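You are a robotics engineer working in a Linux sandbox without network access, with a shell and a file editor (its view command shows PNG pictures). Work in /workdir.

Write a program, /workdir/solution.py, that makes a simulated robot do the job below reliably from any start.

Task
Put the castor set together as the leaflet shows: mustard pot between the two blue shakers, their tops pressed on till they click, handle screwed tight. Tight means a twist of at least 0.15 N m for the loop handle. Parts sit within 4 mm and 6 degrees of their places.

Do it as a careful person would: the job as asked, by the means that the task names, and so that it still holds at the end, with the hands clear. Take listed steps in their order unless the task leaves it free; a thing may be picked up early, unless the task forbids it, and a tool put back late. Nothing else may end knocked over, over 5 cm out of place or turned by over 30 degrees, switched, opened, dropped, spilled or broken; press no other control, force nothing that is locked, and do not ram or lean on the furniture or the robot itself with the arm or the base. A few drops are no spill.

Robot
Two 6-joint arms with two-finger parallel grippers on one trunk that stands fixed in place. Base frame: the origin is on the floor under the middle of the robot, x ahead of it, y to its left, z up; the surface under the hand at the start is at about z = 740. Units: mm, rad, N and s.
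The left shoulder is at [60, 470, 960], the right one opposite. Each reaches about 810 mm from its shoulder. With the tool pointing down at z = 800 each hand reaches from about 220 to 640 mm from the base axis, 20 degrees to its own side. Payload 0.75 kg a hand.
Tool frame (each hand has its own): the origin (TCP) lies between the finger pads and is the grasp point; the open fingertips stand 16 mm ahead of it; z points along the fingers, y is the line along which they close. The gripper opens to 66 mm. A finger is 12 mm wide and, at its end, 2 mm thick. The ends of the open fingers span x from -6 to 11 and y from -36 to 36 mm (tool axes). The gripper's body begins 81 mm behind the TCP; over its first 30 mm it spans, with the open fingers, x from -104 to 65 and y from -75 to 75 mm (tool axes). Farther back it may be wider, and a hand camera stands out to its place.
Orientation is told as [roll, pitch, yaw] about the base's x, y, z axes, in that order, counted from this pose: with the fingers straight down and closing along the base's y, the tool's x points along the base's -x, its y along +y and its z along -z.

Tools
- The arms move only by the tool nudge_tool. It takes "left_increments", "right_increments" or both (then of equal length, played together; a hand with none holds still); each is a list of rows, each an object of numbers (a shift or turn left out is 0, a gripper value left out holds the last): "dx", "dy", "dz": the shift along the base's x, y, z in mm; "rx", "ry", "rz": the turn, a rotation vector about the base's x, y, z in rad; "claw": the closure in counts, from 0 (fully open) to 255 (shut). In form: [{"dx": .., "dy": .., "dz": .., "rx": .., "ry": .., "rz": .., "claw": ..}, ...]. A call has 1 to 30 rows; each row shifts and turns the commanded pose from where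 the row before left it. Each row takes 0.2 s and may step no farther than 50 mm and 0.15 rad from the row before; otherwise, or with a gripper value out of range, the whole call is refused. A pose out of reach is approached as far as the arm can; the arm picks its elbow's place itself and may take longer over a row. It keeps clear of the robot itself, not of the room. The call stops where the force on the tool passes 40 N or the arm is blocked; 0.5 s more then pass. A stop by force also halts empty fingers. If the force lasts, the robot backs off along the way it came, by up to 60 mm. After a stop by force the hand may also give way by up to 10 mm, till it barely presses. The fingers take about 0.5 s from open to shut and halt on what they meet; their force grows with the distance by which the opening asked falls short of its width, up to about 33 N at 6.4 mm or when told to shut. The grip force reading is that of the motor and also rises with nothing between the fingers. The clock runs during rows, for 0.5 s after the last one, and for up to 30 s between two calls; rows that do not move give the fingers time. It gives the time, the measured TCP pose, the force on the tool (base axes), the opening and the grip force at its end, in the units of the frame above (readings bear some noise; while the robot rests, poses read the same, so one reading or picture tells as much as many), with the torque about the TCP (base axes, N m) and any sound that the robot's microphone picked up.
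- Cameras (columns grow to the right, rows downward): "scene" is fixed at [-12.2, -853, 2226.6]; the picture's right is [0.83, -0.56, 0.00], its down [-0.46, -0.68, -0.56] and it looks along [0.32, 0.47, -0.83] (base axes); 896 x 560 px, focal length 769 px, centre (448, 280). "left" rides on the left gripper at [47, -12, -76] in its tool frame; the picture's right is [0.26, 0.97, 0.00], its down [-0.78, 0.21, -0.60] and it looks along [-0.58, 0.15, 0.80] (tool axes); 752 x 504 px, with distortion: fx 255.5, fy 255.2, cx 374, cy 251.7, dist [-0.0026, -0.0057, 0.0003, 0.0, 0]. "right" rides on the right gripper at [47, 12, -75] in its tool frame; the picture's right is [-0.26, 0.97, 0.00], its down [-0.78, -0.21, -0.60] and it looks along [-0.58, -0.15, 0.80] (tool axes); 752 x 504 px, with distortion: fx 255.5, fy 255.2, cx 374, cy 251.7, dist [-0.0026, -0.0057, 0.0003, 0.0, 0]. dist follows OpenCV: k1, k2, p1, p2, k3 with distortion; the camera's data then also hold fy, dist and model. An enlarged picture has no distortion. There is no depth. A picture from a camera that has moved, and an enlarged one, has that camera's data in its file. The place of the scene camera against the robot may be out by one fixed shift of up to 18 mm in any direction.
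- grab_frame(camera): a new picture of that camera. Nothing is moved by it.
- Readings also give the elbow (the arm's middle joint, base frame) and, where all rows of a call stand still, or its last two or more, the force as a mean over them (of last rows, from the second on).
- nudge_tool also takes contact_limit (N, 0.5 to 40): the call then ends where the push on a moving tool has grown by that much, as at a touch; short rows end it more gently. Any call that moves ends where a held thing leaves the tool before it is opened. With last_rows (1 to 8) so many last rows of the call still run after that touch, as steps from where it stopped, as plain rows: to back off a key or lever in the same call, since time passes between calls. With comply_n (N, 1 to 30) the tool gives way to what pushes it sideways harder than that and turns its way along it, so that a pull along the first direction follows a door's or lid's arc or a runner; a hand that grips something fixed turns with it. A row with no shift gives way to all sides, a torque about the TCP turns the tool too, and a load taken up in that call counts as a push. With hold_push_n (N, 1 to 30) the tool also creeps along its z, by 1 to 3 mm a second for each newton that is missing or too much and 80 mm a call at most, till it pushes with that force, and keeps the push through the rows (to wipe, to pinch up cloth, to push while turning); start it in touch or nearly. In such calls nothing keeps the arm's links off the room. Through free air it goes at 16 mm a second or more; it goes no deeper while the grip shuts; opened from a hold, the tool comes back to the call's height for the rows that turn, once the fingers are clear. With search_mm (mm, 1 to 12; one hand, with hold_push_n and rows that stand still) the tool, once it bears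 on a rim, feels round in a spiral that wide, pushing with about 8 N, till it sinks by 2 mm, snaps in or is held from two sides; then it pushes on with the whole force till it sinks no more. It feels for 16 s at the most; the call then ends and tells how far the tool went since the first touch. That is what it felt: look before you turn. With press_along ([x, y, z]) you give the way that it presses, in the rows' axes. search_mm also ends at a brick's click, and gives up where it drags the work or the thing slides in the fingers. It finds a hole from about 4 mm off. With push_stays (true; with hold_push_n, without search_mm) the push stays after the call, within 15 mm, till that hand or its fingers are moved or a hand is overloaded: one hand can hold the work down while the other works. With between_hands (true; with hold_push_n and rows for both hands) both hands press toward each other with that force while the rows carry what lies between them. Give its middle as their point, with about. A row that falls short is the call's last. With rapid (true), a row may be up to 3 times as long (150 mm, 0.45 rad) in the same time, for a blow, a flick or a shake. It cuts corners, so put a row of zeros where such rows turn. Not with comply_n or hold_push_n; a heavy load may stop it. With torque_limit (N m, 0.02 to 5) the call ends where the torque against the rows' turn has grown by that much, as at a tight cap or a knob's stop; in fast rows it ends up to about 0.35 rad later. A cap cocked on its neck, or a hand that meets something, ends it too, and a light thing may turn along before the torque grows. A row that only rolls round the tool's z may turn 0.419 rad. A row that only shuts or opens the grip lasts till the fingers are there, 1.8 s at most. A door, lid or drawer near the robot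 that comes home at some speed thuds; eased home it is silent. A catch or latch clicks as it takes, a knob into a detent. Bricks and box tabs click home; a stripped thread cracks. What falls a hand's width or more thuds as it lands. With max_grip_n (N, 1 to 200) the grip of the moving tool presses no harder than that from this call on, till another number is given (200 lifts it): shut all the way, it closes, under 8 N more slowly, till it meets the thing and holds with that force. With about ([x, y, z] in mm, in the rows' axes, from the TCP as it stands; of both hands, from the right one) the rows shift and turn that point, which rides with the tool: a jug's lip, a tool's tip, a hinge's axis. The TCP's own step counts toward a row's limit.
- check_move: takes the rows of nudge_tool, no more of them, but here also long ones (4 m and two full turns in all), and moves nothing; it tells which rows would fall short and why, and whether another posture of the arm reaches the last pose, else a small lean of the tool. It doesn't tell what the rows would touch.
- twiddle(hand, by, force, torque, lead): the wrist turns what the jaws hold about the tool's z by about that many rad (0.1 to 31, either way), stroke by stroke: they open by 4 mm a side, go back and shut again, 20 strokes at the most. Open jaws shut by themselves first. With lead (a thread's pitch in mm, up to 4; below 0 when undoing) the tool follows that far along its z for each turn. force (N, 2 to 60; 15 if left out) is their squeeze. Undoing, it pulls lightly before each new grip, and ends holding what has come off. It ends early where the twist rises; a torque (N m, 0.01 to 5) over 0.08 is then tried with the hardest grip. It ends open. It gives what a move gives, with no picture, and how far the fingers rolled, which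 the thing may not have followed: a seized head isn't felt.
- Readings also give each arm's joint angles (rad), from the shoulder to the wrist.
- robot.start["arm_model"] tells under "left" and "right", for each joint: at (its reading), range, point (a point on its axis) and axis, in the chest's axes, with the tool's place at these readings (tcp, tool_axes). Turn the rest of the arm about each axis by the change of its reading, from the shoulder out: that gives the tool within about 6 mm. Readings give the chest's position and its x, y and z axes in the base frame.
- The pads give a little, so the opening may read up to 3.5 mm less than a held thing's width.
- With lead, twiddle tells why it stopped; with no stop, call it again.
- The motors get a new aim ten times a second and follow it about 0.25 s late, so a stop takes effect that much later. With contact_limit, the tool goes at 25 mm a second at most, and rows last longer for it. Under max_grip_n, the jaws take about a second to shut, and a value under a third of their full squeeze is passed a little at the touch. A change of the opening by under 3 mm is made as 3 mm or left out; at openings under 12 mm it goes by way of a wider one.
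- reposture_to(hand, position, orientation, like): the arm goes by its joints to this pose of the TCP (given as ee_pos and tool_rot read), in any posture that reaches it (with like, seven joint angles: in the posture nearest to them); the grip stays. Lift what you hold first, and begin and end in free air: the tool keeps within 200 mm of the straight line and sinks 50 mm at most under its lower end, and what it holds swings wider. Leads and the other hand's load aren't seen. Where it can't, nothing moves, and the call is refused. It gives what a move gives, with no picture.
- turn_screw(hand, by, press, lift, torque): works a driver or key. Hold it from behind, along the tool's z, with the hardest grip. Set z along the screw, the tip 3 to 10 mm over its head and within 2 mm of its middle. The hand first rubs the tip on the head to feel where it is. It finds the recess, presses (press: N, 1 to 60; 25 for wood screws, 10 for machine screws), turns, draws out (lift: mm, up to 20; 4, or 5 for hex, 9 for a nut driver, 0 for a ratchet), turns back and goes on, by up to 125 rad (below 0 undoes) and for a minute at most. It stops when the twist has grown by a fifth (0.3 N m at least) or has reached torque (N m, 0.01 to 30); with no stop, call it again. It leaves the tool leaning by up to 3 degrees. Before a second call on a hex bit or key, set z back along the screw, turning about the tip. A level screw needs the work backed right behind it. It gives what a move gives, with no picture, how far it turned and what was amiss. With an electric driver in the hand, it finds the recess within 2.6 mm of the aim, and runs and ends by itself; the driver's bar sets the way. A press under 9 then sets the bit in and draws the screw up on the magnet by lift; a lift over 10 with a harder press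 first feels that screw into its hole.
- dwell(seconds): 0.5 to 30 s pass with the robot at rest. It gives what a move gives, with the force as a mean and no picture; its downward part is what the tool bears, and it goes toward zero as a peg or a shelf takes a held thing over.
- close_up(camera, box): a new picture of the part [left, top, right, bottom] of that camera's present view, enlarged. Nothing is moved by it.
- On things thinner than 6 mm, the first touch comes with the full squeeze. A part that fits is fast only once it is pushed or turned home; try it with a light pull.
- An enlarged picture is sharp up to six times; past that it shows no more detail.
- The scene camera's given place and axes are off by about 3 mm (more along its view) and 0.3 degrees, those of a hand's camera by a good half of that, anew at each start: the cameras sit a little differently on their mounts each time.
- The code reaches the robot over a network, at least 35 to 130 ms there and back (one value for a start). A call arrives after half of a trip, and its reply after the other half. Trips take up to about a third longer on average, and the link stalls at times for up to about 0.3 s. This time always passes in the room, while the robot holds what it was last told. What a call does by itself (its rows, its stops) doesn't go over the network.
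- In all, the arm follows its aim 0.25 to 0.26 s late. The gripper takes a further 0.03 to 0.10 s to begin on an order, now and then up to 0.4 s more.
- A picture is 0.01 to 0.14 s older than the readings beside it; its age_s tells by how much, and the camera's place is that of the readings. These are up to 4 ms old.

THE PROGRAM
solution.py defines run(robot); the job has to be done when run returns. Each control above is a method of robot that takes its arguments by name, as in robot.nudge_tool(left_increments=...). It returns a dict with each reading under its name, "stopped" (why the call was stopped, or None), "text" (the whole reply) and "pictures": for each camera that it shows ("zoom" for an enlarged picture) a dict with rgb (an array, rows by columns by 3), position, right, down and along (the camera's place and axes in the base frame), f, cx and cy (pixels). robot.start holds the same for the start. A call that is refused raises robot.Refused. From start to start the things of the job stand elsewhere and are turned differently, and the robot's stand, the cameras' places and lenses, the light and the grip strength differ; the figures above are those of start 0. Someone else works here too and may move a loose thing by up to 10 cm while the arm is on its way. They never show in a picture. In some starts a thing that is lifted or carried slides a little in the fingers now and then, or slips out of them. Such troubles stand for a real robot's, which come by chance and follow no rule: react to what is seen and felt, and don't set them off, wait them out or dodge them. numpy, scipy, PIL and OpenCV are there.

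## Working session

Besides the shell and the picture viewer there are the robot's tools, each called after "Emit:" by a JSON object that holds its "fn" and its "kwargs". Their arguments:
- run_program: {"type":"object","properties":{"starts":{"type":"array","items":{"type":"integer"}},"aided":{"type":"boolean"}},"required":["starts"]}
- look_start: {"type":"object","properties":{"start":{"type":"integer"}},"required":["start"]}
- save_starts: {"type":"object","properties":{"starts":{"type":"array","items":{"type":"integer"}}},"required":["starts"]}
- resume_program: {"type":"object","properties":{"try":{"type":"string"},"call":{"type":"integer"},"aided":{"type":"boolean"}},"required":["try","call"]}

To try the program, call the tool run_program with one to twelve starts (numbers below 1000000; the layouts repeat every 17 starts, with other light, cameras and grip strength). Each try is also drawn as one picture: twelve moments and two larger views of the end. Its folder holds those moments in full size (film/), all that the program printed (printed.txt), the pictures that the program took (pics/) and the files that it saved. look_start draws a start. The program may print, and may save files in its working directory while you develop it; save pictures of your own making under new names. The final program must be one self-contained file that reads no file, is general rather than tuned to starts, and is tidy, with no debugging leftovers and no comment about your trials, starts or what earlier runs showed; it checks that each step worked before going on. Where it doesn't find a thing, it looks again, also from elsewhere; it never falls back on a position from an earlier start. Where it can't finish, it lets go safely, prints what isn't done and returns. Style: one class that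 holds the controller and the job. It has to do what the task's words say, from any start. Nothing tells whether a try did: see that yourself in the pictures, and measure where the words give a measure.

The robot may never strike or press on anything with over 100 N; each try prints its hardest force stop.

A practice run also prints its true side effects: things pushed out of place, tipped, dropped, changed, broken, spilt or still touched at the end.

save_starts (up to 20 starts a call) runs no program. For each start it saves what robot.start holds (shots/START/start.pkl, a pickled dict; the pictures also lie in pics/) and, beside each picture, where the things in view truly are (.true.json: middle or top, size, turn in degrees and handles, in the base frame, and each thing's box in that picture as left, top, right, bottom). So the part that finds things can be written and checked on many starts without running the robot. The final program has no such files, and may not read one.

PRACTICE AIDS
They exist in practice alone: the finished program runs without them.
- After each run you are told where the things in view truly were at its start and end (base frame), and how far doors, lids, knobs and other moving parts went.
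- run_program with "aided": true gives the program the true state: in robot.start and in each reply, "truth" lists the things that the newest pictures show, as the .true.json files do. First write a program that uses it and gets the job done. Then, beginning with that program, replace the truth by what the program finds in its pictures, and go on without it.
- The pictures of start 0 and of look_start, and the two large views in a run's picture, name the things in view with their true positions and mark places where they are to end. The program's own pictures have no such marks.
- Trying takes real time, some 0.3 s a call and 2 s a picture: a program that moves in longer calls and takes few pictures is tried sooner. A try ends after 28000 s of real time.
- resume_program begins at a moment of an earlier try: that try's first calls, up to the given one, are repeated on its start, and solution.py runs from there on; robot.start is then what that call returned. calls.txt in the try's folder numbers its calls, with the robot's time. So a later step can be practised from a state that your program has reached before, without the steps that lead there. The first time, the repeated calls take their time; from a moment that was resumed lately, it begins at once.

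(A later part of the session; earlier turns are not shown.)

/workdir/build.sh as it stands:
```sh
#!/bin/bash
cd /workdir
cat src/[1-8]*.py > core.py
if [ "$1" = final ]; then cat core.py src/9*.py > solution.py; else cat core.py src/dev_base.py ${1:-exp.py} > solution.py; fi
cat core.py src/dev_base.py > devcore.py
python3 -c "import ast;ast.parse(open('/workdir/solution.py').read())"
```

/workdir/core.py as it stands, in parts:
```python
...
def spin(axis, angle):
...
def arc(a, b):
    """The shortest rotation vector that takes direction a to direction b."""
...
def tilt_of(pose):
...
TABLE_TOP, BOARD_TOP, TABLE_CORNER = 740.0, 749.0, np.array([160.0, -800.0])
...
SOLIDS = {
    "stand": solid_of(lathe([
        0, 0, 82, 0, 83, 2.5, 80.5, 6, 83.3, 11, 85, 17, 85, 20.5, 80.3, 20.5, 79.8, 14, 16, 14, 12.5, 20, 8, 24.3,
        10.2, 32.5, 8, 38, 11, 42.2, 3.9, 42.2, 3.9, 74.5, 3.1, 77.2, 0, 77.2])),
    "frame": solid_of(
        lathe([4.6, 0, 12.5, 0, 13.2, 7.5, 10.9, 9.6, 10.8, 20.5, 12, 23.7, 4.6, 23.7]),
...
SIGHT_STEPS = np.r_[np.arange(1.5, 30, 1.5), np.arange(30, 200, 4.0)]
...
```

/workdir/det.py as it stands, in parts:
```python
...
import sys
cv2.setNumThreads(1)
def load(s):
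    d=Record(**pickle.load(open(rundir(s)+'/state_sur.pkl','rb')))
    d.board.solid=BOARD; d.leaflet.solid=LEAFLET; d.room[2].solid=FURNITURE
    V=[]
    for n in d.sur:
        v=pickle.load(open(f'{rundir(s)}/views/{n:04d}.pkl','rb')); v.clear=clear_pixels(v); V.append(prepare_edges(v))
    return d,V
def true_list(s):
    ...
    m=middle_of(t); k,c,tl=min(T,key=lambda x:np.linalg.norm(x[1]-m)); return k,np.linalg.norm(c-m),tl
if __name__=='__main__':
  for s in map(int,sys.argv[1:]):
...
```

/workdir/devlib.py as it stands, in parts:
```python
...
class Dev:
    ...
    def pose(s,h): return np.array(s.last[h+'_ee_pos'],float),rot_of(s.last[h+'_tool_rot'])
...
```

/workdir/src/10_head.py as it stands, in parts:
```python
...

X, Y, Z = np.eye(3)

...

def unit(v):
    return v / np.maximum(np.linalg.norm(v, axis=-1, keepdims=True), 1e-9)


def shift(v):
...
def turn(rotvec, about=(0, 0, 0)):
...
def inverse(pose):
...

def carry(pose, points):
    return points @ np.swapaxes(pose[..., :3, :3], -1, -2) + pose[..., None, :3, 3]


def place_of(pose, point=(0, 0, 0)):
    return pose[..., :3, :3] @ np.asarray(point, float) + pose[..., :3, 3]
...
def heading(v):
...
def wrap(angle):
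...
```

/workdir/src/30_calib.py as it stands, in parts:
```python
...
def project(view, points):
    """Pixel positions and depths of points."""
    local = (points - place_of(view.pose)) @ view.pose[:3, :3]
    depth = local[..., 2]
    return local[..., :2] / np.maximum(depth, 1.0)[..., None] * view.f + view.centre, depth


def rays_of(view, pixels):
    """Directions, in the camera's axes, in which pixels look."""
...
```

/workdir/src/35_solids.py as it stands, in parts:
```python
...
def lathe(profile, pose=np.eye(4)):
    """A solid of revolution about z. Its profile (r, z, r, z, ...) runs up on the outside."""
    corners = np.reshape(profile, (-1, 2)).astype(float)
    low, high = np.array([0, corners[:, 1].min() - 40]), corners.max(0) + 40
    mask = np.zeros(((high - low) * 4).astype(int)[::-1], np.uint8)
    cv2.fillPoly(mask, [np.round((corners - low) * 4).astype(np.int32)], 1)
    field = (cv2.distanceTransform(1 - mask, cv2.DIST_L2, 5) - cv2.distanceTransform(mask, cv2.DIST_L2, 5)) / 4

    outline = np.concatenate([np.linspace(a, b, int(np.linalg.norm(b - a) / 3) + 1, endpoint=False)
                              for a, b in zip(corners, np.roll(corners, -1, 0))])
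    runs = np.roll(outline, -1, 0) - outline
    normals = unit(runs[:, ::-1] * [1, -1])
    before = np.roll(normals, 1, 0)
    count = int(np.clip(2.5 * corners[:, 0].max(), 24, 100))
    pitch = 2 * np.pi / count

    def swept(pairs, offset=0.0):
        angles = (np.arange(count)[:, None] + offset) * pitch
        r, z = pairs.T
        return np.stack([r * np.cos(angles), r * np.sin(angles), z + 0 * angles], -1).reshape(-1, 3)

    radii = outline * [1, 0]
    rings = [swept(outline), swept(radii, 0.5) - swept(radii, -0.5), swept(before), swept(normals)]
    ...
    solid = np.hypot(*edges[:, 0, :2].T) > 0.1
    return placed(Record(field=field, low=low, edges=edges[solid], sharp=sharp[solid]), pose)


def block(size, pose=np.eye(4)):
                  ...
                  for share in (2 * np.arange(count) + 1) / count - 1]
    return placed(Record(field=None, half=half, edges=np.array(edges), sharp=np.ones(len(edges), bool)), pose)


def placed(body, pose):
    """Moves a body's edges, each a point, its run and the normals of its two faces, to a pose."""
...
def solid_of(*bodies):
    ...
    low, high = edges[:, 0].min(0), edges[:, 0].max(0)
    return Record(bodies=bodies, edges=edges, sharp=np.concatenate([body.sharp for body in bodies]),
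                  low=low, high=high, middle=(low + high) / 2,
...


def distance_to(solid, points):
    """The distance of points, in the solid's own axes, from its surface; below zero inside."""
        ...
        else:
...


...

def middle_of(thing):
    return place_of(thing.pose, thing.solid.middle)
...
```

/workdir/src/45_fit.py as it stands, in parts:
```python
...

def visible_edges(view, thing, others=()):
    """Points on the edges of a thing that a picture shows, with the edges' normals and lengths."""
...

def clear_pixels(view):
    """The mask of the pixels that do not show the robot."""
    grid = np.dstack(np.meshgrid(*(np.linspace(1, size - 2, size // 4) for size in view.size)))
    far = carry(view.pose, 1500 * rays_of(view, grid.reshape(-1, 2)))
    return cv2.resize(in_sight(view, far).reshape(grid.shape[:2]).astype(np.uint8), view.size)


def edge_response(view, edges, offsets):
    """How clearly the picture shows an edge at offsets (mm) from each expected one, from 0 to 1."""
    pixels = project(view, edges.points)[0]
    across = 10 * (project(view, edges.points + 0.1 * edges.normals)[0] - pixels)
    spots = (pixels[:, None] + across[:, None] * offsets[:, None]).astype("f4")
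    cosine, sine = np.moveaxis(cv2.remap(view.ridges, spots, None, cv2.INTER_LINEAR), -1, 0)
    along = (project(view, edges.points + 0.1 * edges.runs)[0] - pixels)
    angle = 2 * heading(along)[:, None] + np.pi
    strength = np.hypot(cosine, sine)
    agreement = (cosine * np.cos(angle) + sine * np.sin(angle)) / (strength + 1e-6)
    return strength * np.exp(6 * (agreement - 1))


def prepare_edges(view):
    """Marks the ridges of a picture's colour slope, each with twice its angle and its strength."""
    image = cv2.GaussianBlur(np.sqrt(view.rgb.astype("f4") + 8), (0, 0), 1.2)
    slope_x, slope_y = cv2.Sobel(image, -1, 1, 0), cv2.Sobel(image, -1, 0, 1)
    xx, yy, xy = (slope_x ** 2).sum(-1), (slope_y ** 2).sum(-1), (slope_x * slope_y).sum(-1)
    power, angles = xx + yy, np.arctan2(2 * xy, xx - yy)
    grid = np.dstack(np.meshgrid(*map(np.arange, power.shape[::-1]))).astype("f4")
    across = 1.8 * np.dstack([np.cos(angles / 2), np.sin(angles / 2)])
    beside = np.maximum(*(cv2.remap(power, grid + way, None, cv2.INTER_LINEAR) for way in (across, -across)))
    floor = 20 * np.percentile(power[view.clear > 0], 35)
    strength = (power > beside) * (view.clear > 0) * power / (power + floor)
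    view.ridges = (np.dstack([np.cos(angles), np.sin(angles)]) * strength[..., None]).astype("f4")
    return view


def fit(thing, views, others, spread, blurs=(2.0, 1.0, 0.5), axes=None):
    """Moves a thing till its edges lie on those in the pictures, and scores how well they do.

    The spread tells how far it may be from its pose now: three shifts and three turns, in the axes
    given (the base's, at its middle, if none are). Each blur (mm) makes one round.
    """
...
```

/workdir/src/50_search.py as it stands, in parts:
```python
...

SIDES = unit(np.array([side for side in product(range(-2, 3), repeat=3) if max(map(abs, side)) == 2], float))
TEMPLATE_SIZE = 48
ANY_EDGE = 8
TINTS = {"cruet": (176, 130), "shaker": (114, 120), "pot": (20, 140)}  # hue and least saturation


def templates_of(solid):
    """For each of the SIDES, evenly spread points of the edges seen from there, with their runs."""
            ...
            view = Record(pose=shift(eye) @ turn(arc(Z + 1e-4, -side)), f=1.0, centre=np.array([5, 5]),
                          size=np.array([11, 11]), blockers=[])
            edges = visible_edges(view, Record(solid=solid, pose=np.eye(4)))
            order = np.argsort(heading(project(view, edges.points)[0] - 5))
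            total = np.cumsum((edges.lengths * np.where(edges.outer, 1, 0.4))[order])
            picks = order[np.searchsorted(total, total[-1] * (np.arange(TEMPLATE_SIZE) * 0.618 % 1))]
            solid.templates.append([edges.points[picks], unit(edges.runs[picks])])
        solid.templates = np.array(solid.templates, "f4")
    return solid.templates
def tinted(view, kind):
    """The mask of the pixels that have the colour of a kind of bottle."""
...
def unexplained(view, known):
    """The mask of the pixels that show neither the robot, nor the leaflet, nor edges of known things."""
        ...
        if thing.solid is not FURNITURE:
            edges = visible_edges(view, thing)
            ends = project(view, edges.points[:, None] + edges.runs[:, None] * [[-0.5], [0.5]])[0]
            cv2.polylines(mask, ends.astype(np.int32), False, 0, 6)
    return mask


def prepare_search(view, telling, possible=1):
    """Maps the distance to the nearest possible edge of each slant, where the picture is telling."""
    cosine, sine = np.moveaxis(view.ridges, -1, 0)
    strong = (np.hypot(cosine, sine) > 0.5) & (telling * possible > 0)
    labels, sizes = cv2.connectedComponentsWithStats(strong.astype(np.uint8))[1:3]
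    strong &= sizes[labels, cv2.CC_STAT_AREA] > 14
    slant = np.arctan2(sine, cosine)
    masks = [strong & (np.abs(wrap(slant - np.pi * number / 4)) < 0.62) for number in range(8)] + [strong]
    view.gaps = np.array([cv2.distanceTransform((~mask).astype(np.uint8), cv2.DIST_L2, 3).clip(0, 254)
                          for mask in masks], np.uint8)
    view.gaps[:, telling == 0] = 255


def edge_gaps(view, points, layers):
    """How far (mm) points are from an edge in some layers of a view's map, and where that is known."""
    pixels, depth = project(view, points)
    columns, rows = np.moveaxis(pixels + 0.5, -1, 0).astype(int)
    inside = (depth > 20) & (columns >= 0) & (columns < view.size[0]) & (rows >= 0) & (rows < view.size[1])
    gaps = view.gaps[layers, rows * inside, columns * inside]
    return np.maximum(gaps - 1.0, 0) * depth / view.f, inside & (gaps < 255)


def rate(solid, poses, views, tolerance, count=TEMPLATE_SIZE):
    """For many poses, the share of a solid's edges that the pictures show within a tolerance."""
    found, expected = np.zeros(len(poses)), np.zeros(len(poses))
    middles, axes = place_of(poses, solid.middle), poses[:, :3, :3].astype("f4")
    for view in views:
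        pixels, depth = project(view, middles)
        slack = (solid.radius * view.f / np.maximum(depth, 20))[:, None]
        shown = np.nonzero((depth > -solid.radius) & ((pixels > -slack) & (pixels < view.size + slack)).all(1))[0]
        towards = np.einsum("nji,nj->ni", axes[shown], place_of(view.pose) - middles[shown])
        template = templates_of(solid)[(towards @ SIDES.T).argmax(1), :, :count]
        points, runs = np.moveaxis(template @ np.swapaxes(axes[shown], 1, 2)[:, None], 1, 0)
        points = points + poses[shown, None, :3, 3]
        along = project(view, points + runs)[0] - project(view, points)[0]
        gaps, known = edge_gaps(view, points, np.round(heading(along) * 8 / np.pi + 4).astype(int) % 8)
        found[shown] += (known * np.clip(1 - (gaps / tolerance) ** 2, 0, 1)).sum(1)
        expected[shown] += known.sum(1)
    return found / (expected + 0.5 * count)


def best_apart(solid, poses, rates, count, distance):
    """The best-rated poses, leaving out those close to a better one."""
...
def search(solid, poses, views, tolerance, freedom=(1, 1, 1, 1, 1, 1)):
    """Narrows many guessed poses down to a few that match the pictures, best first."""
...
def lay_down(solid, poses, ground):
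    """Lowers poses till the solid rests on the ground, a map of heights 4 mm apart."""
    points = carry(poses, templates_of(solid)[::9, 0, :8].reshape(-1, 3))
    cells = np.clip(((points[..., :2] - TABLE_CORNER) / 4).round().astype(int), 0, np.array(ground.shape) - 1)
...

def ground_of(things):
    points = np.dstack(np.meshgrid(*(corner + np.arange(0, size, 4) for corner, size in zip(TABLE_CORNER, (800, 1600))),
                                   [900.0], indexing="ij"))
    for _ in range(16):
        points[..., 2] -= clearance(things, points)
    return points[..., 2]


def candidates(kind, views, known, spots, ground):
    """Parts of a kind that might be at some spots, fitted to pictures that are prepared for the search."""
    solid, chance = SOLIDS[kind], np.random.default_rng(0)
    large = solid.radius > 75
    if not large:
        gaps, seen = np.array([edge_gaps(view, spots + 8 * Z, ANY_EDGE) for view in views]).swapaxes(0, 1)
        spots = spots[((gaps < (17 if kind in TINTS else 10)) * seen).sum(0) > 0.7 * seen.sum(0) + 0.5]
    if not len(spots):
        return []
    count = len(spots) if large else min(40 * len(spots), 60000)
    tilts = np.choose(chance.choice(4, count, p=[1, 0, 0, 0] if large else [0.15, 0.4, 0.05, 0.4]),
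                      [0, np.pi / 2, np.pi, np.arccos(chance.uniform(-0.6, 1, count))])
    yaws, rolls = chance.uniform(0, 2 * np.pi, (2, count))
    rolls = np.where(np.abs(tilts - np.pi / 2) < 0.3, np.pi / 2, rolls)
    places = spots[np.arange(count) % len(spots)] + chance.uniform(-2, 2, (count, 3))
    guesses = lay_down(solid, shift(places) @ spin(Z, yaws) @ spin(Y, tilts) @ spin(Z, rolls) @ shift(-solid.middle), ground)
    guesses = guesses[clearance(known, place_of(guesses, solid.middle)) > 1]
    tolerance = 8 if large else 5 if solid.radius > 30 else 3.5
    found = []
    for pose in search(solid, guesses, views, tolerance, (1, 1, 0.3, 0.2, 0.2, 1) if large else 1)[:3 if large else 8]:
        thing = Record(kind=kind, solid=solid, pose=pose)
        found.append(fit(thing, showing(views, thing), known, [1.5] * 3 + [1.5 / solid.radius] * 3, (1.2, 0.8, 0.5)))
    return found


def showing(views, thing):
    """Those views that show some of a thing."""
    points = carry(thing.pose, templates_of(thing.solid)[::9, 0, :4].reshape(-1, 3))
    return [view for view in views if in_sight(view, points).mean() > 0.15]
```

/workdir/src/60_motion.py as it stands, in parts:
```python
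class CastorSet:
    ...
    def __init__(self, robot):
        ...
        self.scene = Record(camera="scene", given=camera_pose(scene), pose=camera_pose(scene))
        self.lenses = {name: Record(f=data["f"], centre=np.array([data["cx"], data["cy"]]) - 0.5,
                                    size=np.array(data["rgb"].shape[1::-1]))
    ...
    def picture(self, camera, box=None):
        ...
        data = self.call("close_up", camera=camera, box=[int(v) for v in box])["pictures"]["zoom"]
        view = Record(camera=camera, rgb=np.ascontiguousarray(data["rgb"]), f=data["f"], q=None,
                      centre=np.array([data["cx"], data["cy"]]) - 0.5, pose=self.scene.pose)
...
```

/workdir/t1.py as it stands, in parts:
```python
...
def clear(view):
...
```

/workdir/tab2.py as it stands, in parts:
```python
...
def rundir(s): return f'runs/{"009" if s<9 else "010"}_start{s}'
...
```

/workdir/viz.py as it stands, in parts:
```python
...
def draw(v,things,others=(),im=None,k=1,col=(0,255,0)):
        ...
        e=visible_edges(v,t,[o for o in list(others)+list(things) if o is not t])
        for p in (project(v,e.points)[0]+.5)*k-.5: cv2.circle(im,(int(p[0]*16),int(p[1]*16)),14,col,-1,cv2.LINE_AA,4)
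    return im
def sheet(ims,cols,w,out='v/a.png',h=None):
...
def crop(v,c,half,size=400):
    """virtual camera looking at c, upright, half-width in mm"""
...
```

```bash
cd /workdir; python3 - <<'E'
s=open('src/10_head.py').read()
s=s.replace('''def unit(v):
    return v / np.maximum(np.linalg.norm(v, axis=-1, keepdims=True), 1e-9)
''','''def dot(a, b):
    return np.einsum("...i,...i->...", a, b)


def length(v):
    return np.sqrt(dot(v, v))


def unit(v):
    return v / np.maximum(length(v), 1e-9)[..., None]
''')
s=s.replace('''def carry(pose, points):
    return points''','''def carry(pose, points):
    """Points moved by a pose, or by each of several poses."""
    if pose.ndim == 2 and points.size:
        return cv2.transform(points.reshape(1, -1, 3), pose[:3]).reshape(points.shape)
    return points''')
open('src/10_head.py','w').write(s)

s=open('src/30_calib.py').read()
s=s.replace('''    local = (points - place_of(view.pose)) @ view.pose[:3, :3]
    depth = local[..., 2]
    return local[..., :2] / np.maximum(depth, 1.0)[..., None] * view.f + view.centre, depth
''','''    x, y, depth = np.moveaxis(carry(inverse(view.pose), points), -1, 0)
    scale = float(view.f) / np.maximum(depth, 1.0)
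    return np.stack([x * scale + float(view.centre[0]), y * scale + float(view.centre[1])], -1), depth
''')
open('src/30_calib.py','w').write(s)

s=open('src/35_solids.py').read()
a=s.index('def distance_to'); b=s.index('def middle_of')
s=s[:a]+'''def depth_in(body, x, y, z):
    """The distance of points, in a body's own axes, from its surface; below zero inside."""
    if body.field is None:
        beyond = np.abs([x, y, z]) - body.high[:, None]
        return np.linalg.norm(np.maximum(beyond, 0), axis=0) + np.minimum(beyond.max(0), 0)
    return map_coordinates(body.field, [(z - body.low[2] + 40) * 4, np.hypot(x, y) * 4], order=1, mode="nearest")


def clearance(things, points, reach=30.0):
    """The distance of points from the nearest of some things, as far as it is within a reach."""
    flat = points.reshape(1, -1, 3).astype("f4")
    least = np.full(flat.shape[1], reach, "f4")
    for thing in things if flat.size else ():
        own = carry(inverse(thing.pose), flat)
        close = np.flatnonzero(cv2.inRange(own, thing.solid.low - reach, thing.solid.high + reach))
        for body in thing.solid.bodies if len(close) else ():
            local = carry(body.inward, own[:, close])
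            near = np.flatnonzero(cv2.inRange(local, body.low - reach, body.high + reach))
            least[close[near]] = np.minimum(least[close[near]], depth_in(body, *local[0, near].T))
    return least.reshape(points.shape[:-1])


'''+s[b:]
s=s.replace('''    return placed(Record(field=field, low=low, edges=edges[solid], sharp=sharp[solid]), pose)''','''    return placed(Record(field=field, edges=edges[solid], sharp=sharp[solid],
                         low=np.array([-radius, -radius, bottom]), high=np.array([radius, radius, top])), pose)''')
s=s.replace('''    low, high = np.array([0, corners[:, 1].min() - 40]), corners.max(0) + 40
''','''    bottom, (radius, top) = corners[:, 1].min(), corners.max(0)
    low, high = np.array([0, bottom - 40]), np.array([radius + 40, top + 40])
''').replace("2.5 * corners[:, 0].max(), 24","2.5 * radius, 24")
s=s.replace('''Record(field=None, half=half, edges=np.array(edges), sharp=np.ones(len(edges), bool))''','''Record(field=None, edges=np.array(edges), sharp=np.ones(len(edges), bool),
                         low=-half, high=half)''')
open('src/35_solids.py','w').write(s)

s=open('src/45_fit.py').read()
a=s.index('def visible_edges'); b=s.index('def clear_pixels')
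s=s[:a]+'''def visible_edges(view, thing, others=(), most=300):
    """Points on those edges of a thing that a picture shows, in its own axes, with runs and normals."""
    solid = thing.solid
    rays = place_of(inverse(thing.pose), place_of(view.pose)) - solid.edges[:, 0]
    first, second = dot(solid.edges[:, 2], rays) > 0, dot(solid.edges[:, 3], rays) > 0
    chosen = np.flatnonzero((first != second) | (solid.sharp & first))
    chosen = chosen[in_sight(view, carry(thing.pose, solid.edges[chosen, 0]))]
    thinning = max(len(chosen) / most, 1.0)
    chosen = chosen[np.arange(len(chosen)) * 0.618034 % 1 <= 1 / thinning]
    sight = solid.edges[chosen, :1] + unit(rays[chosen])[:, None] * SIGHT_STEPS[:, None]
    chosen = chosen[clearance([thing, *others], carry(thing.pose, sight), 0).min(1) > -0.45]
    normals = np.cross(solid.edges[chosen, 1], unit(rays[chosen]))
    return Record(points=solid.edges[chosen, 0], runs=solid.edges[chosen, 1], normals=unit(normals),
                  lengths=length(normals) * thinning, outer=(first != second)[chosen])


def in_sight(view, points):
    """Which points lie in the picture and are not hidden by the robot."""
    pixels, depth = project(view, points)
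    x, y = np.moveaxis(pixels, -1, 0)
    seen = (depth > 20) & (x >= 0) & (y >= 0) & (x < view.size[0] - 1) & (y < view.size[1] - 1)
    doubtful = seen.copy()
    if view.clear is not None:
        doubtful[seen] = view.clear[y[seen].astype(int), x[seen].astype(int)] == 0
    eye = place_of(view.pose)
    rays = (points[doubtful] - eye).astype("f4").T
    free = np.ones(rays.shape[1], bool)
    for planes in view.blockers if len(free) else ():
        heights = (planes[:, :3] @ eye + planes[:, 3]).astype("f4")
        rates = planes[:, :3].astype("f4") @ rays / -heights[:, None]
        free &= rates[heights > 0].min(0, initial=1e9) < rates[heights < 0].max(0, initial=1.0)
    seen[doubtful] = free
    return seen


'''+s[b:]
a=s.index('def clear_pixels')
s=s[:a]+'''def clear_pixels(view):
    """The mask of the pixels that do not show the robot."""
    grid = np.dstack(np.meshgrid(*(np.linspace(1, size - 2, size // 5) for size in view.size)))
    far = carry(view.pose, 1500 * rays_of(view, grid))
    return cv2.resize(in_sight(view, far).astype(np.uint8), view.size)


def prepare_edges(view):
    """Marks the ridges of a picture's colour slope, each with twice its angle and its strength."""
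    image = cv2.GaussianBlur(np.sqrt(view.rgb.astype("f4") + 8), (0, 0), 1.2)
    slope_x, slope_y = cv2.Sobel(image, -1, 1, 0), cv2.Sobel(image, -1, 0, 1)
    xx, yy, xy = (cv2.transform(a * b, np.ones((1, 3))) for a, b in
                  ((slope_x, slope_x), (slope_y, slope_y), (slope_x, slope_y)))
    power, angles = xx + yy, cv2.phase(xx - yy, 2 * xy)
    columns, rows = np.meshgrid(*(np.arange(size, dtype="f4") for size in view.size))
    right, down = 1.8 * np.cos(angles / 2), 1.8 * np.sin(angles / 2)
    beside = np.maximum(*(cv2.remap(power, columns + way * right, rows + way * down, cv2.INTER_LINEAR)
                          for way in (1, -1)))
    floor = 20 * float(np.percentile(power[::4, ::4], 35)) + 0.1
    strength = ((power > beside) & (view.clear > 0)) * power / (power + floor)
    view.ridges = cv2.merge([np.cos(angles) * strength, np.sin(angles) * strength])
    return view


def edge_response(view, pose, edges, offsets):
    """How clearly the picture shows an edge at offsets (mm) from each expected one, from 0 to 1."""
    pixels, beside, ahead = project(view, carry(pose, edges.points + 0.1 * np.array(
        [0 * edges.runs, edges.normals, edges.runs])))[0].astype("f4")
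    spots = pixels.T[..., None] + (beside - pixels).T[..., None] * (10 * offsets).astype("f4")
    cosine, sine = cv2.split(cv2.remap(view.ridges, *spots, cv2.INTER_LINEAR))
    angle = 2 * heading(ahead - pixels)[:, None] + np.pi
    strength = cv2.magnitude(cosine, sine)
    agreement = (cosine * np.cos(angle) + sine * np.sin(angle)) / (strength + 1e-6)
    return strength * np.exp(6 * (agreement - 1))


def best_step(slopes, weights, response, offsets, blur):
    """Tries many steps at random, to find about where the most edges agree."""
    chance = np.random.default_rng(0)
    pitch = offsets[1] - offsets[0]
    soft = cv2.GaussianBlur(cv2.dilate(response, np.ones((1, 2 * int(0.7 * blur / pitch) + 1))), (0, 1), 0.7 * blur / pitch)
    step, rows = np.zeros(6), np.arange(len(soft))[:, None]
    for width in (1.0, 1.0, 0.5, 0.25):
        steps = np.r_[[step], step + width * chance.normal(size=(250, 6))]
        columns = ((slopes @ steps.T - offsets[0]) / pitch + 0.5).astype(int).clip(0, len(offsets) - 1)
        step = steps[np.argmax(weights @ soft[rows, columns] - 0.5 * dot(steps, steps))]
    return step


def fit(thing, views, others, spread, blurs=(1.2, 0.8, 0.5), axes=None):
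    """Moves a thing till its edges lie on those in the pictures, and scores how well they do.

    The spread tells how far it may be from its pose now: three shifts and three turns, in the axes
    given (the base's, at its middle, if none are). Each blur (mm) makes one round.
    """
    axes = shift(middle_of(thing)) if axes is None else axes
    spread, start, moved = np.array(spread, float), thing.pose, np.zeros(6)
    thing.score, thing.evidence = 0.0, 0.0
    for number, blur in enumerate(blurs):
        reach = 3 * blur + (0 if number else 2.5 * max(spread[:3].max(), 0.5 * thing.solid.radius * spread[3:].max()))
        offsets = np.linspace(-reach, reach, 2 * int(reach / 0.25) + 1)
        if number < 2:
            seen = [(view, visible_edges(view, thing, others, 250 if number else 100)) for view in views]
            seen = [(view, edges) for view, edges in seen if len(edges.points) > 4]
        if not seen:
            return thing
        points, normals, lengths = (np.concatenate([getattr(edges, key) for _, edges in seen])
                                    for key in ("points", "normals", "lengths"))
        local = inverse(axes) @ thing.pose
        normals = normals @ local[:3, :3].T
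        slopes = np.c_[normals, np.cross(carry(local, points), normals)] * spread
        response = np.concatenate([edge_response(view, thing.pose, edges, offsets) for view, edges in seen])
        weights = lengths / lengths.sum() * min(lengths.sum(), 150) / 1.5
        step = np.zeros(6) if number else best_step(slopes, weights, response, offsets, blur)
        for _ in range(5):
            gaps = (offsets - (slopes @ step)[:, None]).astype("f4")
            pull = response * np.exp(np.maximum(gaps * gaps * (-0.5 / blur ** 2), -12))
            near = np.square(np.square(pull + 1e-3))
            gap, support = dot(near, gaps) / near.sum(1), pull.max(1)
            weighted = slopes.T * weights * support / blur ** 2
            step = step + np.linalg.solve(weighted @ slopes + np.eye(6), weighted @ gap - moved - step)
        moved = moved + step
        change = moved * spread
        thing.pose = axes @ shift(change[:3]) @ turn(change[3:]) @ inverse(axes) @ start
        thing.score, thing.evidence = weights @ support / weights.sum(), lengths.sum()
    return thing

'''
open('src/45_fit.py','w').write(s)

s=open('src/50_search.py').read()
s=s.replace("size=np.array([11, 11]), blockers=[])","size=np.array([11, 11]), blockers=[], clear=None)").replace("pose=np.eye(4)))\n            order","pose=np.eye(4)), most=600)\n            order")
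s=s.replace('''            edges = visible_edges(view, thing)
            ends = project(view, edges.points[:, None] + edges.runs[:, None] * [[-0.5], [0.5]])[0]
            cv2.polylines(mask, ends.astype(np.int32), False, 0, 6)
''','''            edges = visible_edges(view, thing, most=1500)
            ends = carry(thing.pose, edges.points[:, None] + edges.runs[:, None] * [[-0.5], [0.5]])
            cv2.polylines(mask, list(project(view, ends)[0].astype(np.int32)), False, 0, 6)
''')
a=s.index('def prepare_search'); b=s.index('def best_apart')
s=s[:a]+'''def prepare_search(view, telling, possible=1):
    """Maps, at half size, the distance to the nearest possible edge of each slant in telling pixels."""
    cosine, sine = cv2.split(view.ridges)
    strong = ((cv2.magnitude(cosine, sine) > 0.5) & (telling * possible > 0)).astype(np.uint8)
    labels, sizes = cv2.connectedComponentsWithStats(strong)[1:3]
    rows, columns = np.nonzero(strong)
    long = sizes[labels[rows, columns], cv2.CC_STAT_AREA] > 14
    rows, columns = rows[long], columns[long]
    slants = np.arctan2(sine[rows, columns], cosine[rows, columns])
    view.gaps = np.ones((9,) + telling[::2, ::2].shape, np.uint8)
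    for number, layer in enumerate(view.gaps):
        own = (np.abs(wrap(slants - np.pi * number / 4)) < 0.62) | (number == ANY_EDGE)
        layer[rows[own] // 2, columns[own] // 2] = 0
        layer[:] = np.minimum(2 * cv2.distanceTransform(layer, cv2.DIST_L2, 3), 254)
    view.gaps |= 255 * (1 - telling[::2, ::2])


def edge_gaps(view, pixels, depth, layers):
    """How far (mm) pixels are from an edge in some layers of a view's map, and where that is known."""
    columns, rows = np.moveaxis(pixels + 0.5, -1, 0).astype(np.int32)
    inside = (depth > 20) & (columns >= 0) & (columns < view.size[0]) & (rows >= 0) & (rows < view.size[1])
    gaps = view.gaps[layers, rows * inside >> 1, columns * inside >> 1]
    return gaps * depth / float(view.f), inside & (gaps < 255)


def rate(solid, poses, views, tolerance, count=TEMPLATE_SIZE):
    """For many poses, the share of a solid's edges that the pictures show within a tolerance."""
    found, expected = np.zeros(len(poses)), np.zeros(len(poses))
    middles, transposed = place_of(poses, solid.middle), np.swapaxes(poses[:, :, :], 1, 2)[..., :3].astype("f4")
    for view in views:
        pixels, depth = project(view, middles)
        slack = (0.7 * solid.radius * view.f / np.maximum(depth, 20))[:, None]
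        shown = np.flatnonzero((depth > -solid.radius) & ((pixels > -slack) & (pixels < view.size + slack)).all(1))
        towards = dot(transposed[shown, :3], (place_of(view.pose) - middles[shown])[:, None])
        template = templates_of(solid)[(towards @ SIDES.T).argmax(1), :count]
        pixels, depth = project(view, template.reshape(len(shown), 2 * count, 4) @ transposed[shown])
        slants = (heading(pixels[:, 1::2] - pixels[:, ::2]) * (8 / np.pi) + 12.5).astype(np.int32) & 7
        gaps, known = edge_gaps(view, pixels[:, ::2], depth[:, ::2], slants)
        found[shown] += (known * np.maximum(1 - np.square(gaps / tolerance), 0)).sum(1)
        expected[shown] += known.sum(1)
    return found / (expected + 0.5 * count)


'''+s[b:]
s=s.replace('''            solid.templates.append([edges.points[picks], unit(edges.runs[picks])])
        solid.templates = np.array(solid.templates, "f4")''','''            pairs = np.stack([edges.points[picks], edges.points[picks] + unit(edges.runs[picks])], 1)
            solid.templates.append(np.pad(pairs, ((0, 0), (0, 0), (0, 1)), constant_values=1))
        solid.templates = np.array(solid.templates, "f4")''')
s=s.replace("templates_of(solid)[::9, 0, :8].reshape(-1, 3))","solid.hull)").replace("templates_of(thing.solid)[::9, 0, :4].reshape(-1, 3))","thing.solid.hull)")
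s=s.replace("edge_gaps(view, spots + 8 * Z, ANY_EDGE)","edge_gaps(view, *project(view, spots + 8 * Z), ANY_EDGE)")
open('src/50_search.py','w').write(s)
s=open('src/35_solids.py').read()
s=s.replace('''    return Record(bodies=bodies, edges=edges,''','''    hull = edges[np.unique((edges[:, 0] @ SIDES.T).argmax(0)), 0]
    return Record(bodies=bodies, edges=edges, hull=hull,''')
s=s.replace("solids\n\n","solids\n\nSIDES = unit(np.array([side for side in product(range(-2, 3), repeat=3) if max(map(abs, side)) == 2], float))\n\n\n",1)
open('src/35_solids.py','w').write(s)
s=open('src/50_search.py').read()
s=s.replace("SIDES = unit(np.array([side for side in product(range(-2, 3), repeat=3) if max(map(abs, side)) == 2], float))\n","")
open('src/50_search.py','w').write(s)
s=open('src/60_motion.py').read()
s=s.replace("Record(f=data[\"f\"], centre=np.array([data[\"cx\"], data[\"cy\"]]) - 0.5,","Record(f=data[\"f\"], centre=np.array([data[\"cx\"], data[\"cy\"]]) - 0.5, clear=None,").replace("f=data[\"f\"], q=None,","f=data[\"f\"], q=None, clear=None,")
open('src/60_motion.py','w').write(s)
s=open('src/10_head.py').read()
s=s.replace("X, Y, Z = np.eye(3)","cv2.setNumThreads(1)\nX, Y, Z = np.eye(3)")
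open('src/10_head.py','w').write(s)
E
sed -i 's/v.clear=clear_pixels(v)/v.clear=None; v.clear=clear_pixels(v)/' det.py viz.py; sed -i 's/project(v,e.points)/project(v,carry(t.pose,e.points))/' viz.py
./build.sh; export OMP_NUM_THREADS=1 OPENBLAS_NUM_THREADS=1;  python3 -m cProfile -o p.prof det.py 0 | cut -c1-100; python3 -c "
import pstats; pstats.Stats('p.prof').sort_stats('cumtime').print_stats(22)" | cut -c1-110 | tail -24
```

```text
== layout 0 1
stand 4 0.54 e17146 t0 stand 6 t0 | 0.28 e16932 t1 stand 12 t0 | 0.26 e16518 t2 stand 7 t0
frame 6 0.59 e14082 t0 frame 9 t0 | 0.59 e13962 t0 frame 14 t0 | 0.58 e13747 t0 frame 11 t0
cruet 10 0.61 e2106 t0 cruet 7 t0 | 0.53 e2050 t0 cruet 7 t0 | 0.47 e1312 t92 cruet 6 t90 | 0.46 e13
shaker 13 0.50 e4471 t0 shaker 7 t0 | 0.49 e3563 t0 shaker 6 t0 | 0.38 e3185 t1 shaker 6 t0 | 0.37 e
pot 17 0.55 e2263 t0 pot 8 t0 | 0.51 e2002 t0 pot 6 t0 | 0.48 e1951 t179 pot 8 t0 | 0.42 e2055 t5 po
handle 23 0.35 e3879 t92 handle 7 t94 | 0.28 e3902 t101 handle 6 t94 | 0.27 e3609 t84 handle 6 t94 |
lid 26 0.41 e1982 t11 handle 43 t94 | 0.40 e2028 t8 handle 41 t94 | 0.40 e2047 t2 handle 41 t94 | 0.
stopper 29 0.36 e1434 t1 stopper 8 t0 | 0.31 e1070 t0 stopper 7 t0 | 0.30 e1085 t0 stopper 8 t0 | 0.
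top 33 0.42 e861 t31 handle 37 t94 | 0.42 e860 t21 handle 35 t94 | 0.42 e843 t29 handle 35 t94 | 0.3
    397/1    0.006    0.000   34.887   34.887 {built-in method builtins.exec}
        1    0.018    0.018   34.887   34.887 det.py:1(<module>)
        9    0.241    0.027   28.296    3.144 /workdir/devcore.py:744(candidates)
        9    0.029    0.003   19.941    2.216 /workdir/devcore.py:705(search)
      122    5.588    0.046   19.551    0.160 /workdir/devcore.py:676(rate)
     2618    1.348    0.001    6.032    0.002 /workdir/devcore.py:481(visible_edges)
     5160    4.772    0.001    4.989    0.001 /workdir/devcore.py:668(edge_gaps)
       62    0.187    0.003    4.279    0.069 /workdir/devcore.py:565(fit)
    18517    1.649    0.000    4.126    0.000 /workdir/devcore.py:211(project)
     4880    0.127    0.000    3.268    0.001 /workdir/devcore.py:610(templates_of)
     2689    0.958    0.000    3.241    0.001 /workdir/devcore.py:371(clearance)
        9    0.670    0.074    2.768    0.308 /workdir/devcore.py:729(lay_down)
      200    0.420    0.002    2.745    0.014 /workdir/devcore.py:651(prepare_search)
    52953    1.639    0.000    2.348    0.000 /workdir/devcore.py:59(carry)
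     1844    1.486    0.001    1.486    0.001 {distanceTransform}
    54743    1.419    0.000    1.419    0.000 {method 'reduce' of 'numpy.ufunc' objects}
    491/2    0.005    0.000    1.390    0.695 <frozen importlib._bootstrap>:1349(_find_and_load)
    490/2    0.003    0.000    1.390    0.695 <frozen importlib._bootstrap>:1304(_find_and_load_unlocked)
    471/2    0.003    0.000    1.390    0.695 <frozen importlib._bootstrap>:911(_load_unlocked)
    383/2    0.002    0.000    1.390    0.695 <frozen importlib._bootstrap_external>:1017(exec_module)
   1166/6    0.004    0.000    1.389    0.232 <frozen importlib._bootstrap>:480(_call_with_frames_removed)
        1    0.000    0.000    1.387    1.387 /workdir/viz.py:1(<module>)

/workdir/devcore.py:664: RuntimeWarning: overflow encountered in multiply
  layer[:] = np.minimum(2 * cv2.distanceTransform(layer, cv2.DIST_L2, 3), 254)
```

```bash
cd /workdir; python3 - <<'E'
s=open('src/50_search.py').read()
s=s.replace("layer[:] = np.minimum(2 * cv2.distanceTransform(layer, cv2.DIST_L2, 3), 254)","layer[:] = 2 * np.minimum(cv2.distanceTransform(layer, cv2.DIST_L2, 3), 127)")
a=s.index('def ground_of')
s=s[:a]+'''def ground_of(things):
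    x, y = np.mgrid[0:800:4, 0:1600:4] + TABLE_CORNER[:, None, None]
    points = np.dstack([x, y, 0 * x + 900])
    for _ in range(16):
        points[..., 2] -= clearance(things, points)
    return points[..., 2]


def showing(views, thing):
    """Those views that show some of a thing."""
    return [view for view in views if in_sight(view, carry(thing.pose, thing.solid.hull)).mean() > 0.15]


def measure(thing, views, others, spread=1.5):
    """Fits a loose part freely and as standing upright, and prefers the latter if it is as good."""
    views = showing(views, thing)
    fit(thing, views, others, [spread] * 3 + [spread / thing.solid.radius] * 3)
    if tilt_of(thing.pose) < 4 / thing.solid.radius:
        upright = Record(**vars(thing))
        upright.pose = turn(arc(thing.pose[:3, 2], Z), middle_of(thing)) @ thing.pose
        if fit(upright, views, others, [1, 1, 1, 0, 0, 0.01]).score > 0.92 * thing.score:
            vars(thing).update(vars(upright))
    return thing


def candidates(kind, views, known, spots, ground):
    """Parts of a kind that might be at some spots, fitted to pictures that are prepared for the search."""
    solid, chance = SOLIDS[kind], np.random.default_rng(len(known))
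    large = solid.radius > 75
    if not large:
        gaps, seen = np.swapaxes([edge_gaps(view, *project(view, spots + 8 * Z), ANY_EDGE) for view in views], 0, 1)
        spots = spots[((gaps < (17 if kind in TINTS else 10)) * seen).sum(0) > 0.7 * seen.sum(0) + 0.5]
    count = min(len(spots) * (1 if large else 30), 30000)
    tilts = np.choose(chance.choice(4, count, p=[1, 0, 0, 0] if large else [0.15, 0.4, 0.05, 0.4]),
                      [0, np.pi / 2, np.pi, np.arccos(chance.uniform(-0.6, 1, count))])
    yaws, rolls = chance.uniform(0, 2 * np.pi, (2, count))
    rolls = np.where(np.abs(tilts - np.pi / 2) < 0.3, np.pi / 2, rolls)
    places = np.resize(chance.permutation(spots), (count, 3)) + chance.uniform(-2, 2, (count, 3))
    guesses = shift(places) @ spin(Z, yaws) @ spin(Y, tilts) @ spin(Z, rolls) @ shift(-solid.middle)
    guesses = lay_down(solid, guesses, ground)
    guesses = guesses[clearance(known, place_of(guesses, solid.middle)) > 1]
    if not len(guesses):
        return []
    tolerance = 8 if large else 5 if solid.radius > 30 else 3.5
    poses = search(solid, guesses, views, tolerance, (1, 1, 0.3, 0.2, 0.2, 1) if large else 1)
    return [measure(Record(kind=kind, solid=solid, pose=pose), views, known) for pose in poses[:3 if large else 8]]


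def fits_in(thing, known):
    """Whether a thing that is believed found rests on something and runs through nothing."""
    gaps = clearance(known, carry(thing.pose, thing.solid.edges[:, 0]))
    return -3 < gaps.min() < 3.5


def find_parts(kinds, views, known, spots):
    """Looks for parts of some kinds around some spots; large and coloured parts come first."""
    missing, found = list(kinds), []
    for group in (["stand"], ["frame"], ["cruet"], ["shaker"], ["pot"], ["handle"], ["lid", "stopper", "top"]):
        while wanted := [kind for kind in group if kind in missing]:
            for view in views:
                if wanted[0] in TINTS:
                    prepare_search(view, view.clear, cv2.dilate(tinted(view, wanted[0]), np.ones((7, 7))))
                else:
                    prepare_search(view, unexplained(view, known + found))
            ground = ground_of([thing for thing in known + found if thing.solid.radius > 75])
            options = [thing for kind in wanted for thing in candidates(kind, views, known + found, spots, ground)]
            count, best = len(found), max([thing.score for thing in options] + [0])
            for thing in sorted(options, key=lambda thing: -thing.score):
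                if thing.kind in missing and thing.score > max(LEAST_SCORE, 0.7 * best) and fits_in(thing, known + found):
                    missing.remove(thing.kind)
                    found.append(measure(thing, views, known + found))
            if len(found) == count:
                break
    return found

'''
s=s.replace("ANY_EDGE = 8\n","ANY_EDGE = 8\nLEAST_SCORE = 0.22\n")
open('src/50_search.py','w').write(s)
s=open('det.py').read()
a=s.index("if __name__")
s=s[:a]+'''KINDS='stand frame cruet cruet shaker shaker pot stopper stopper top top lid handle'.split()
if __name__=='__main__':
  for s in map(int,sys.argv[1:]):
    t0=time.time(); d,V=load(s); T=true_list(s)
    spots=carry(d.board.pose,np.array([(x,y,0) for x in range(-560,561,5) for y in range(-280,281,5)],float))
    F=find_parts(KINDS,V,d.room,spots)
    pickle.dump([(t.kind,t.pose,t.score) for t in F],open(rundir(s)+'/found.pkl','wb'))
    off=np.median([middle_of(t)-min(T,key=lambda x:np.linalg.norm(x[1]-middle_of(t)))[1] for t in F],0)
    T=[(k,c+off,tl) for k,c,tl in T]; out=[]
    for t in F:
        k,e,tl=near(T,t); bad=k!=t.kind or (e>3 and k!='frame') or abs(tl-np.degrees(tilt_of(t.pose)))>2.5
        out.append('%s%.0f'%(t.kind[:3],100*t.score)+(' [BAD %s %.0f t%d/%d]'%(k,e,np.degrees(tilt_of(t.pose)),tl) if bad else ''))
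    print(s,'n',len(F),'%ds'%(time.time()-t0),off.round(),*out,flush=True)
'''
open('det.py','w').write(s)
E
./build.sh; export OMP_NUM_THREADS=1 OPENBLAS_NUM_THREADS=1; (python3 det.py 0 2 4 6 8 10 12 14 16 > o1.txt 2>&1 & python3 det.py 1 3 5 7 9 11 13 15 > o2.txt 2>&1; wait); cat o1.txt o2.txt
```

```text
0 n 13 32s [-6. -3.  0.] sta53 fra59 cru60 cru60 sha49 sha53 pot56 han38 top40 [BAD handle 32 t0/94] sto37 lid37 sto37 top34
2 n 13 34s [-3. -0.  1.] sta42 fra49 cru57 cru58 sha53 sha53 pot53 han33 lid39 sto38 sto36 top29 top27
4 n 13 31s [-0.  6. -0.] sta51 fra48 cru66 [BAD cruet 3 t0/0] cru66 [BAD cruet 3 t0/0] sha53 sha53 pot54 han37 [BAD handle 5 t93/94] sto46 [BAD stopper 4 t0/0] sto46 [BAD stopper 4 t0/0] top38 top37 [BAD handle 28 t0/94] lid32
6 n 13 26s [ 6. -3.  1.] sta46 fra48 cru57 cru57 sha56 sha56 pot64 han30 [BAD handle 18 t91/95] lid45 sto38 top37 sto37 top37
8 n 13 30s [-1. -5. -0.] sta50 fra55 cru65 cru65 sha59 sha59 pot62 han40 [BAD handle 3 t96/96] lid48 sto42 sto42 top36 top36
10 n 13 33s [-1.  6. -0.] sta54 fra51 cru62 cru62 sha57 sha58 pot71 han31 [BAD handle 6 t92/93] lid51 sto44 sto44 top36 [BAD top 2 t11/0] top32
12 n 12 29s [ 1. -7.  1.] sta47 fra48 cru58 [BAD cruet 3 t89/90] cru48 sha51 sha51 pot46 sto41 sto42 top34 [BAD handle 27 t24/94] lid39 [BAD lid 9 t0/0] top31 [BAD top 0 t11/0]
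14 n 13 38s [ 3. -4. -1.] sta37 fra46 cru52 cru51 sha44 sha42 pot48 han34 lid43 sto33 sto32 top32 [BAD top 3 t5/0] top29
16 n 13 31s [ 5. -0.  0.] sta49 fra43 cru56 cru62 sha58 sha58 pot60 han28 lid51 sto43 top33 top30 sto33
1 n 13 43s [ 1. -5.  0.] sta50 fra56 cru60 cru61 sha46 sha45 pot53 han40 [BAD handle 5 t94/94] lid44 top34 [BAD handle 30 t13/94] top29 [BAD top 2 t3/0] sto30 [BAD stopper 5 t88/89] sto23
3 n 13 34s [1. 2. 0.] sta48 fra52 cru57 cru56 sha52 sha50 pot61 han29 lid52 sto43 sto44 top33 top39
5 n 13 31s [1. 3. 1.] sta48 fra50 cru56 cru55 sha54 sha54 pot57 han39 [BAD handle 4 t93/94] sto38 top38 [BAD handle 34 t19/94] lid38 top36 sto31
7 n 13 22s [1. 2. 0.] sta43 fra41 cru71 cru72 sha49 sha49 pot72 han31 [BAD handle 4 t94/94] sto43 lid40 sto38 top33 top30
9 n 13 33s [-3. -1.  1.] sta56 fra62 cru65 cru64 sha64 sha58 pot69 han46 [BAD handle 3 t0/0] sto51 sto49 top41 top40 lid40
11 n 13 29s [ 2. -3.  0.] sta43 fra49 cru58 cru57 sha48 sha49 pot63 han29 [BAD handle 4 t91/94] sto40 top49 [BAD handle 35 t0/94] sto39 lid31 top30
13 n 13 35s [1. 3. 0.] sta50 fra46 cru49 cru49 sha48 sha50 pot51 han25 lid40 top35 [BAD top 4 t0/0] top37 [BAD top 4 t1/0] sto29 sto26 [BAD stopper 3 t0/0]
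15 n 13 36s [5. 3. 1.] sta51 fra49 cru64 cru64 sha58 sha58 pot56 han22 sto46 lid42 top31 [BAD top 2 t9/0] sto29 top30 [BAD top 6 t0/0]
```

```bash
cd /workdir; cat > t9.py <<'E'
from det import *
def found(s): return [Record(kind=k,solid=SOLIDS[k],pose=p,score=sc) for k,p,sc in pickle.load(open(rundir(s)+'/found.pkl','rb'))]
def crop2(v,c,half,size):
    w=crop(v,c,half,size); w.blockers=[]; return w
if __name__=='__main__':
  kind=sys.argv[1]; half=float(sys.argv[2]); ims=[]
  for s in map(int,sys.argv[4:]):
    d,V=load(s); t=[t for t in found(s) if t.kind==kind][-1]; measure(t,V,d.room); print(s,round(t.score,2),round(np.degrees(tilt_of(t.pose))))
    W=[v for v in V if in_sight(v,carry(t.pose,t.solid.hull)).all()]; W.sort(key=lambda v:project(v,middle_of(t))[1]/v.f)
    for v in W[:int(sys.argv[3])]:
        w=crop2(v,middle_of(t),half,460); ims.append(draw(w,[t],d.room))
  sheet(ims,4,460)
E
python3 t9.py handle 64 2 9 8 15 13
```

```text
9 0.46 0
8 0.4 96
15 0.23 97
13 0.25 89
```

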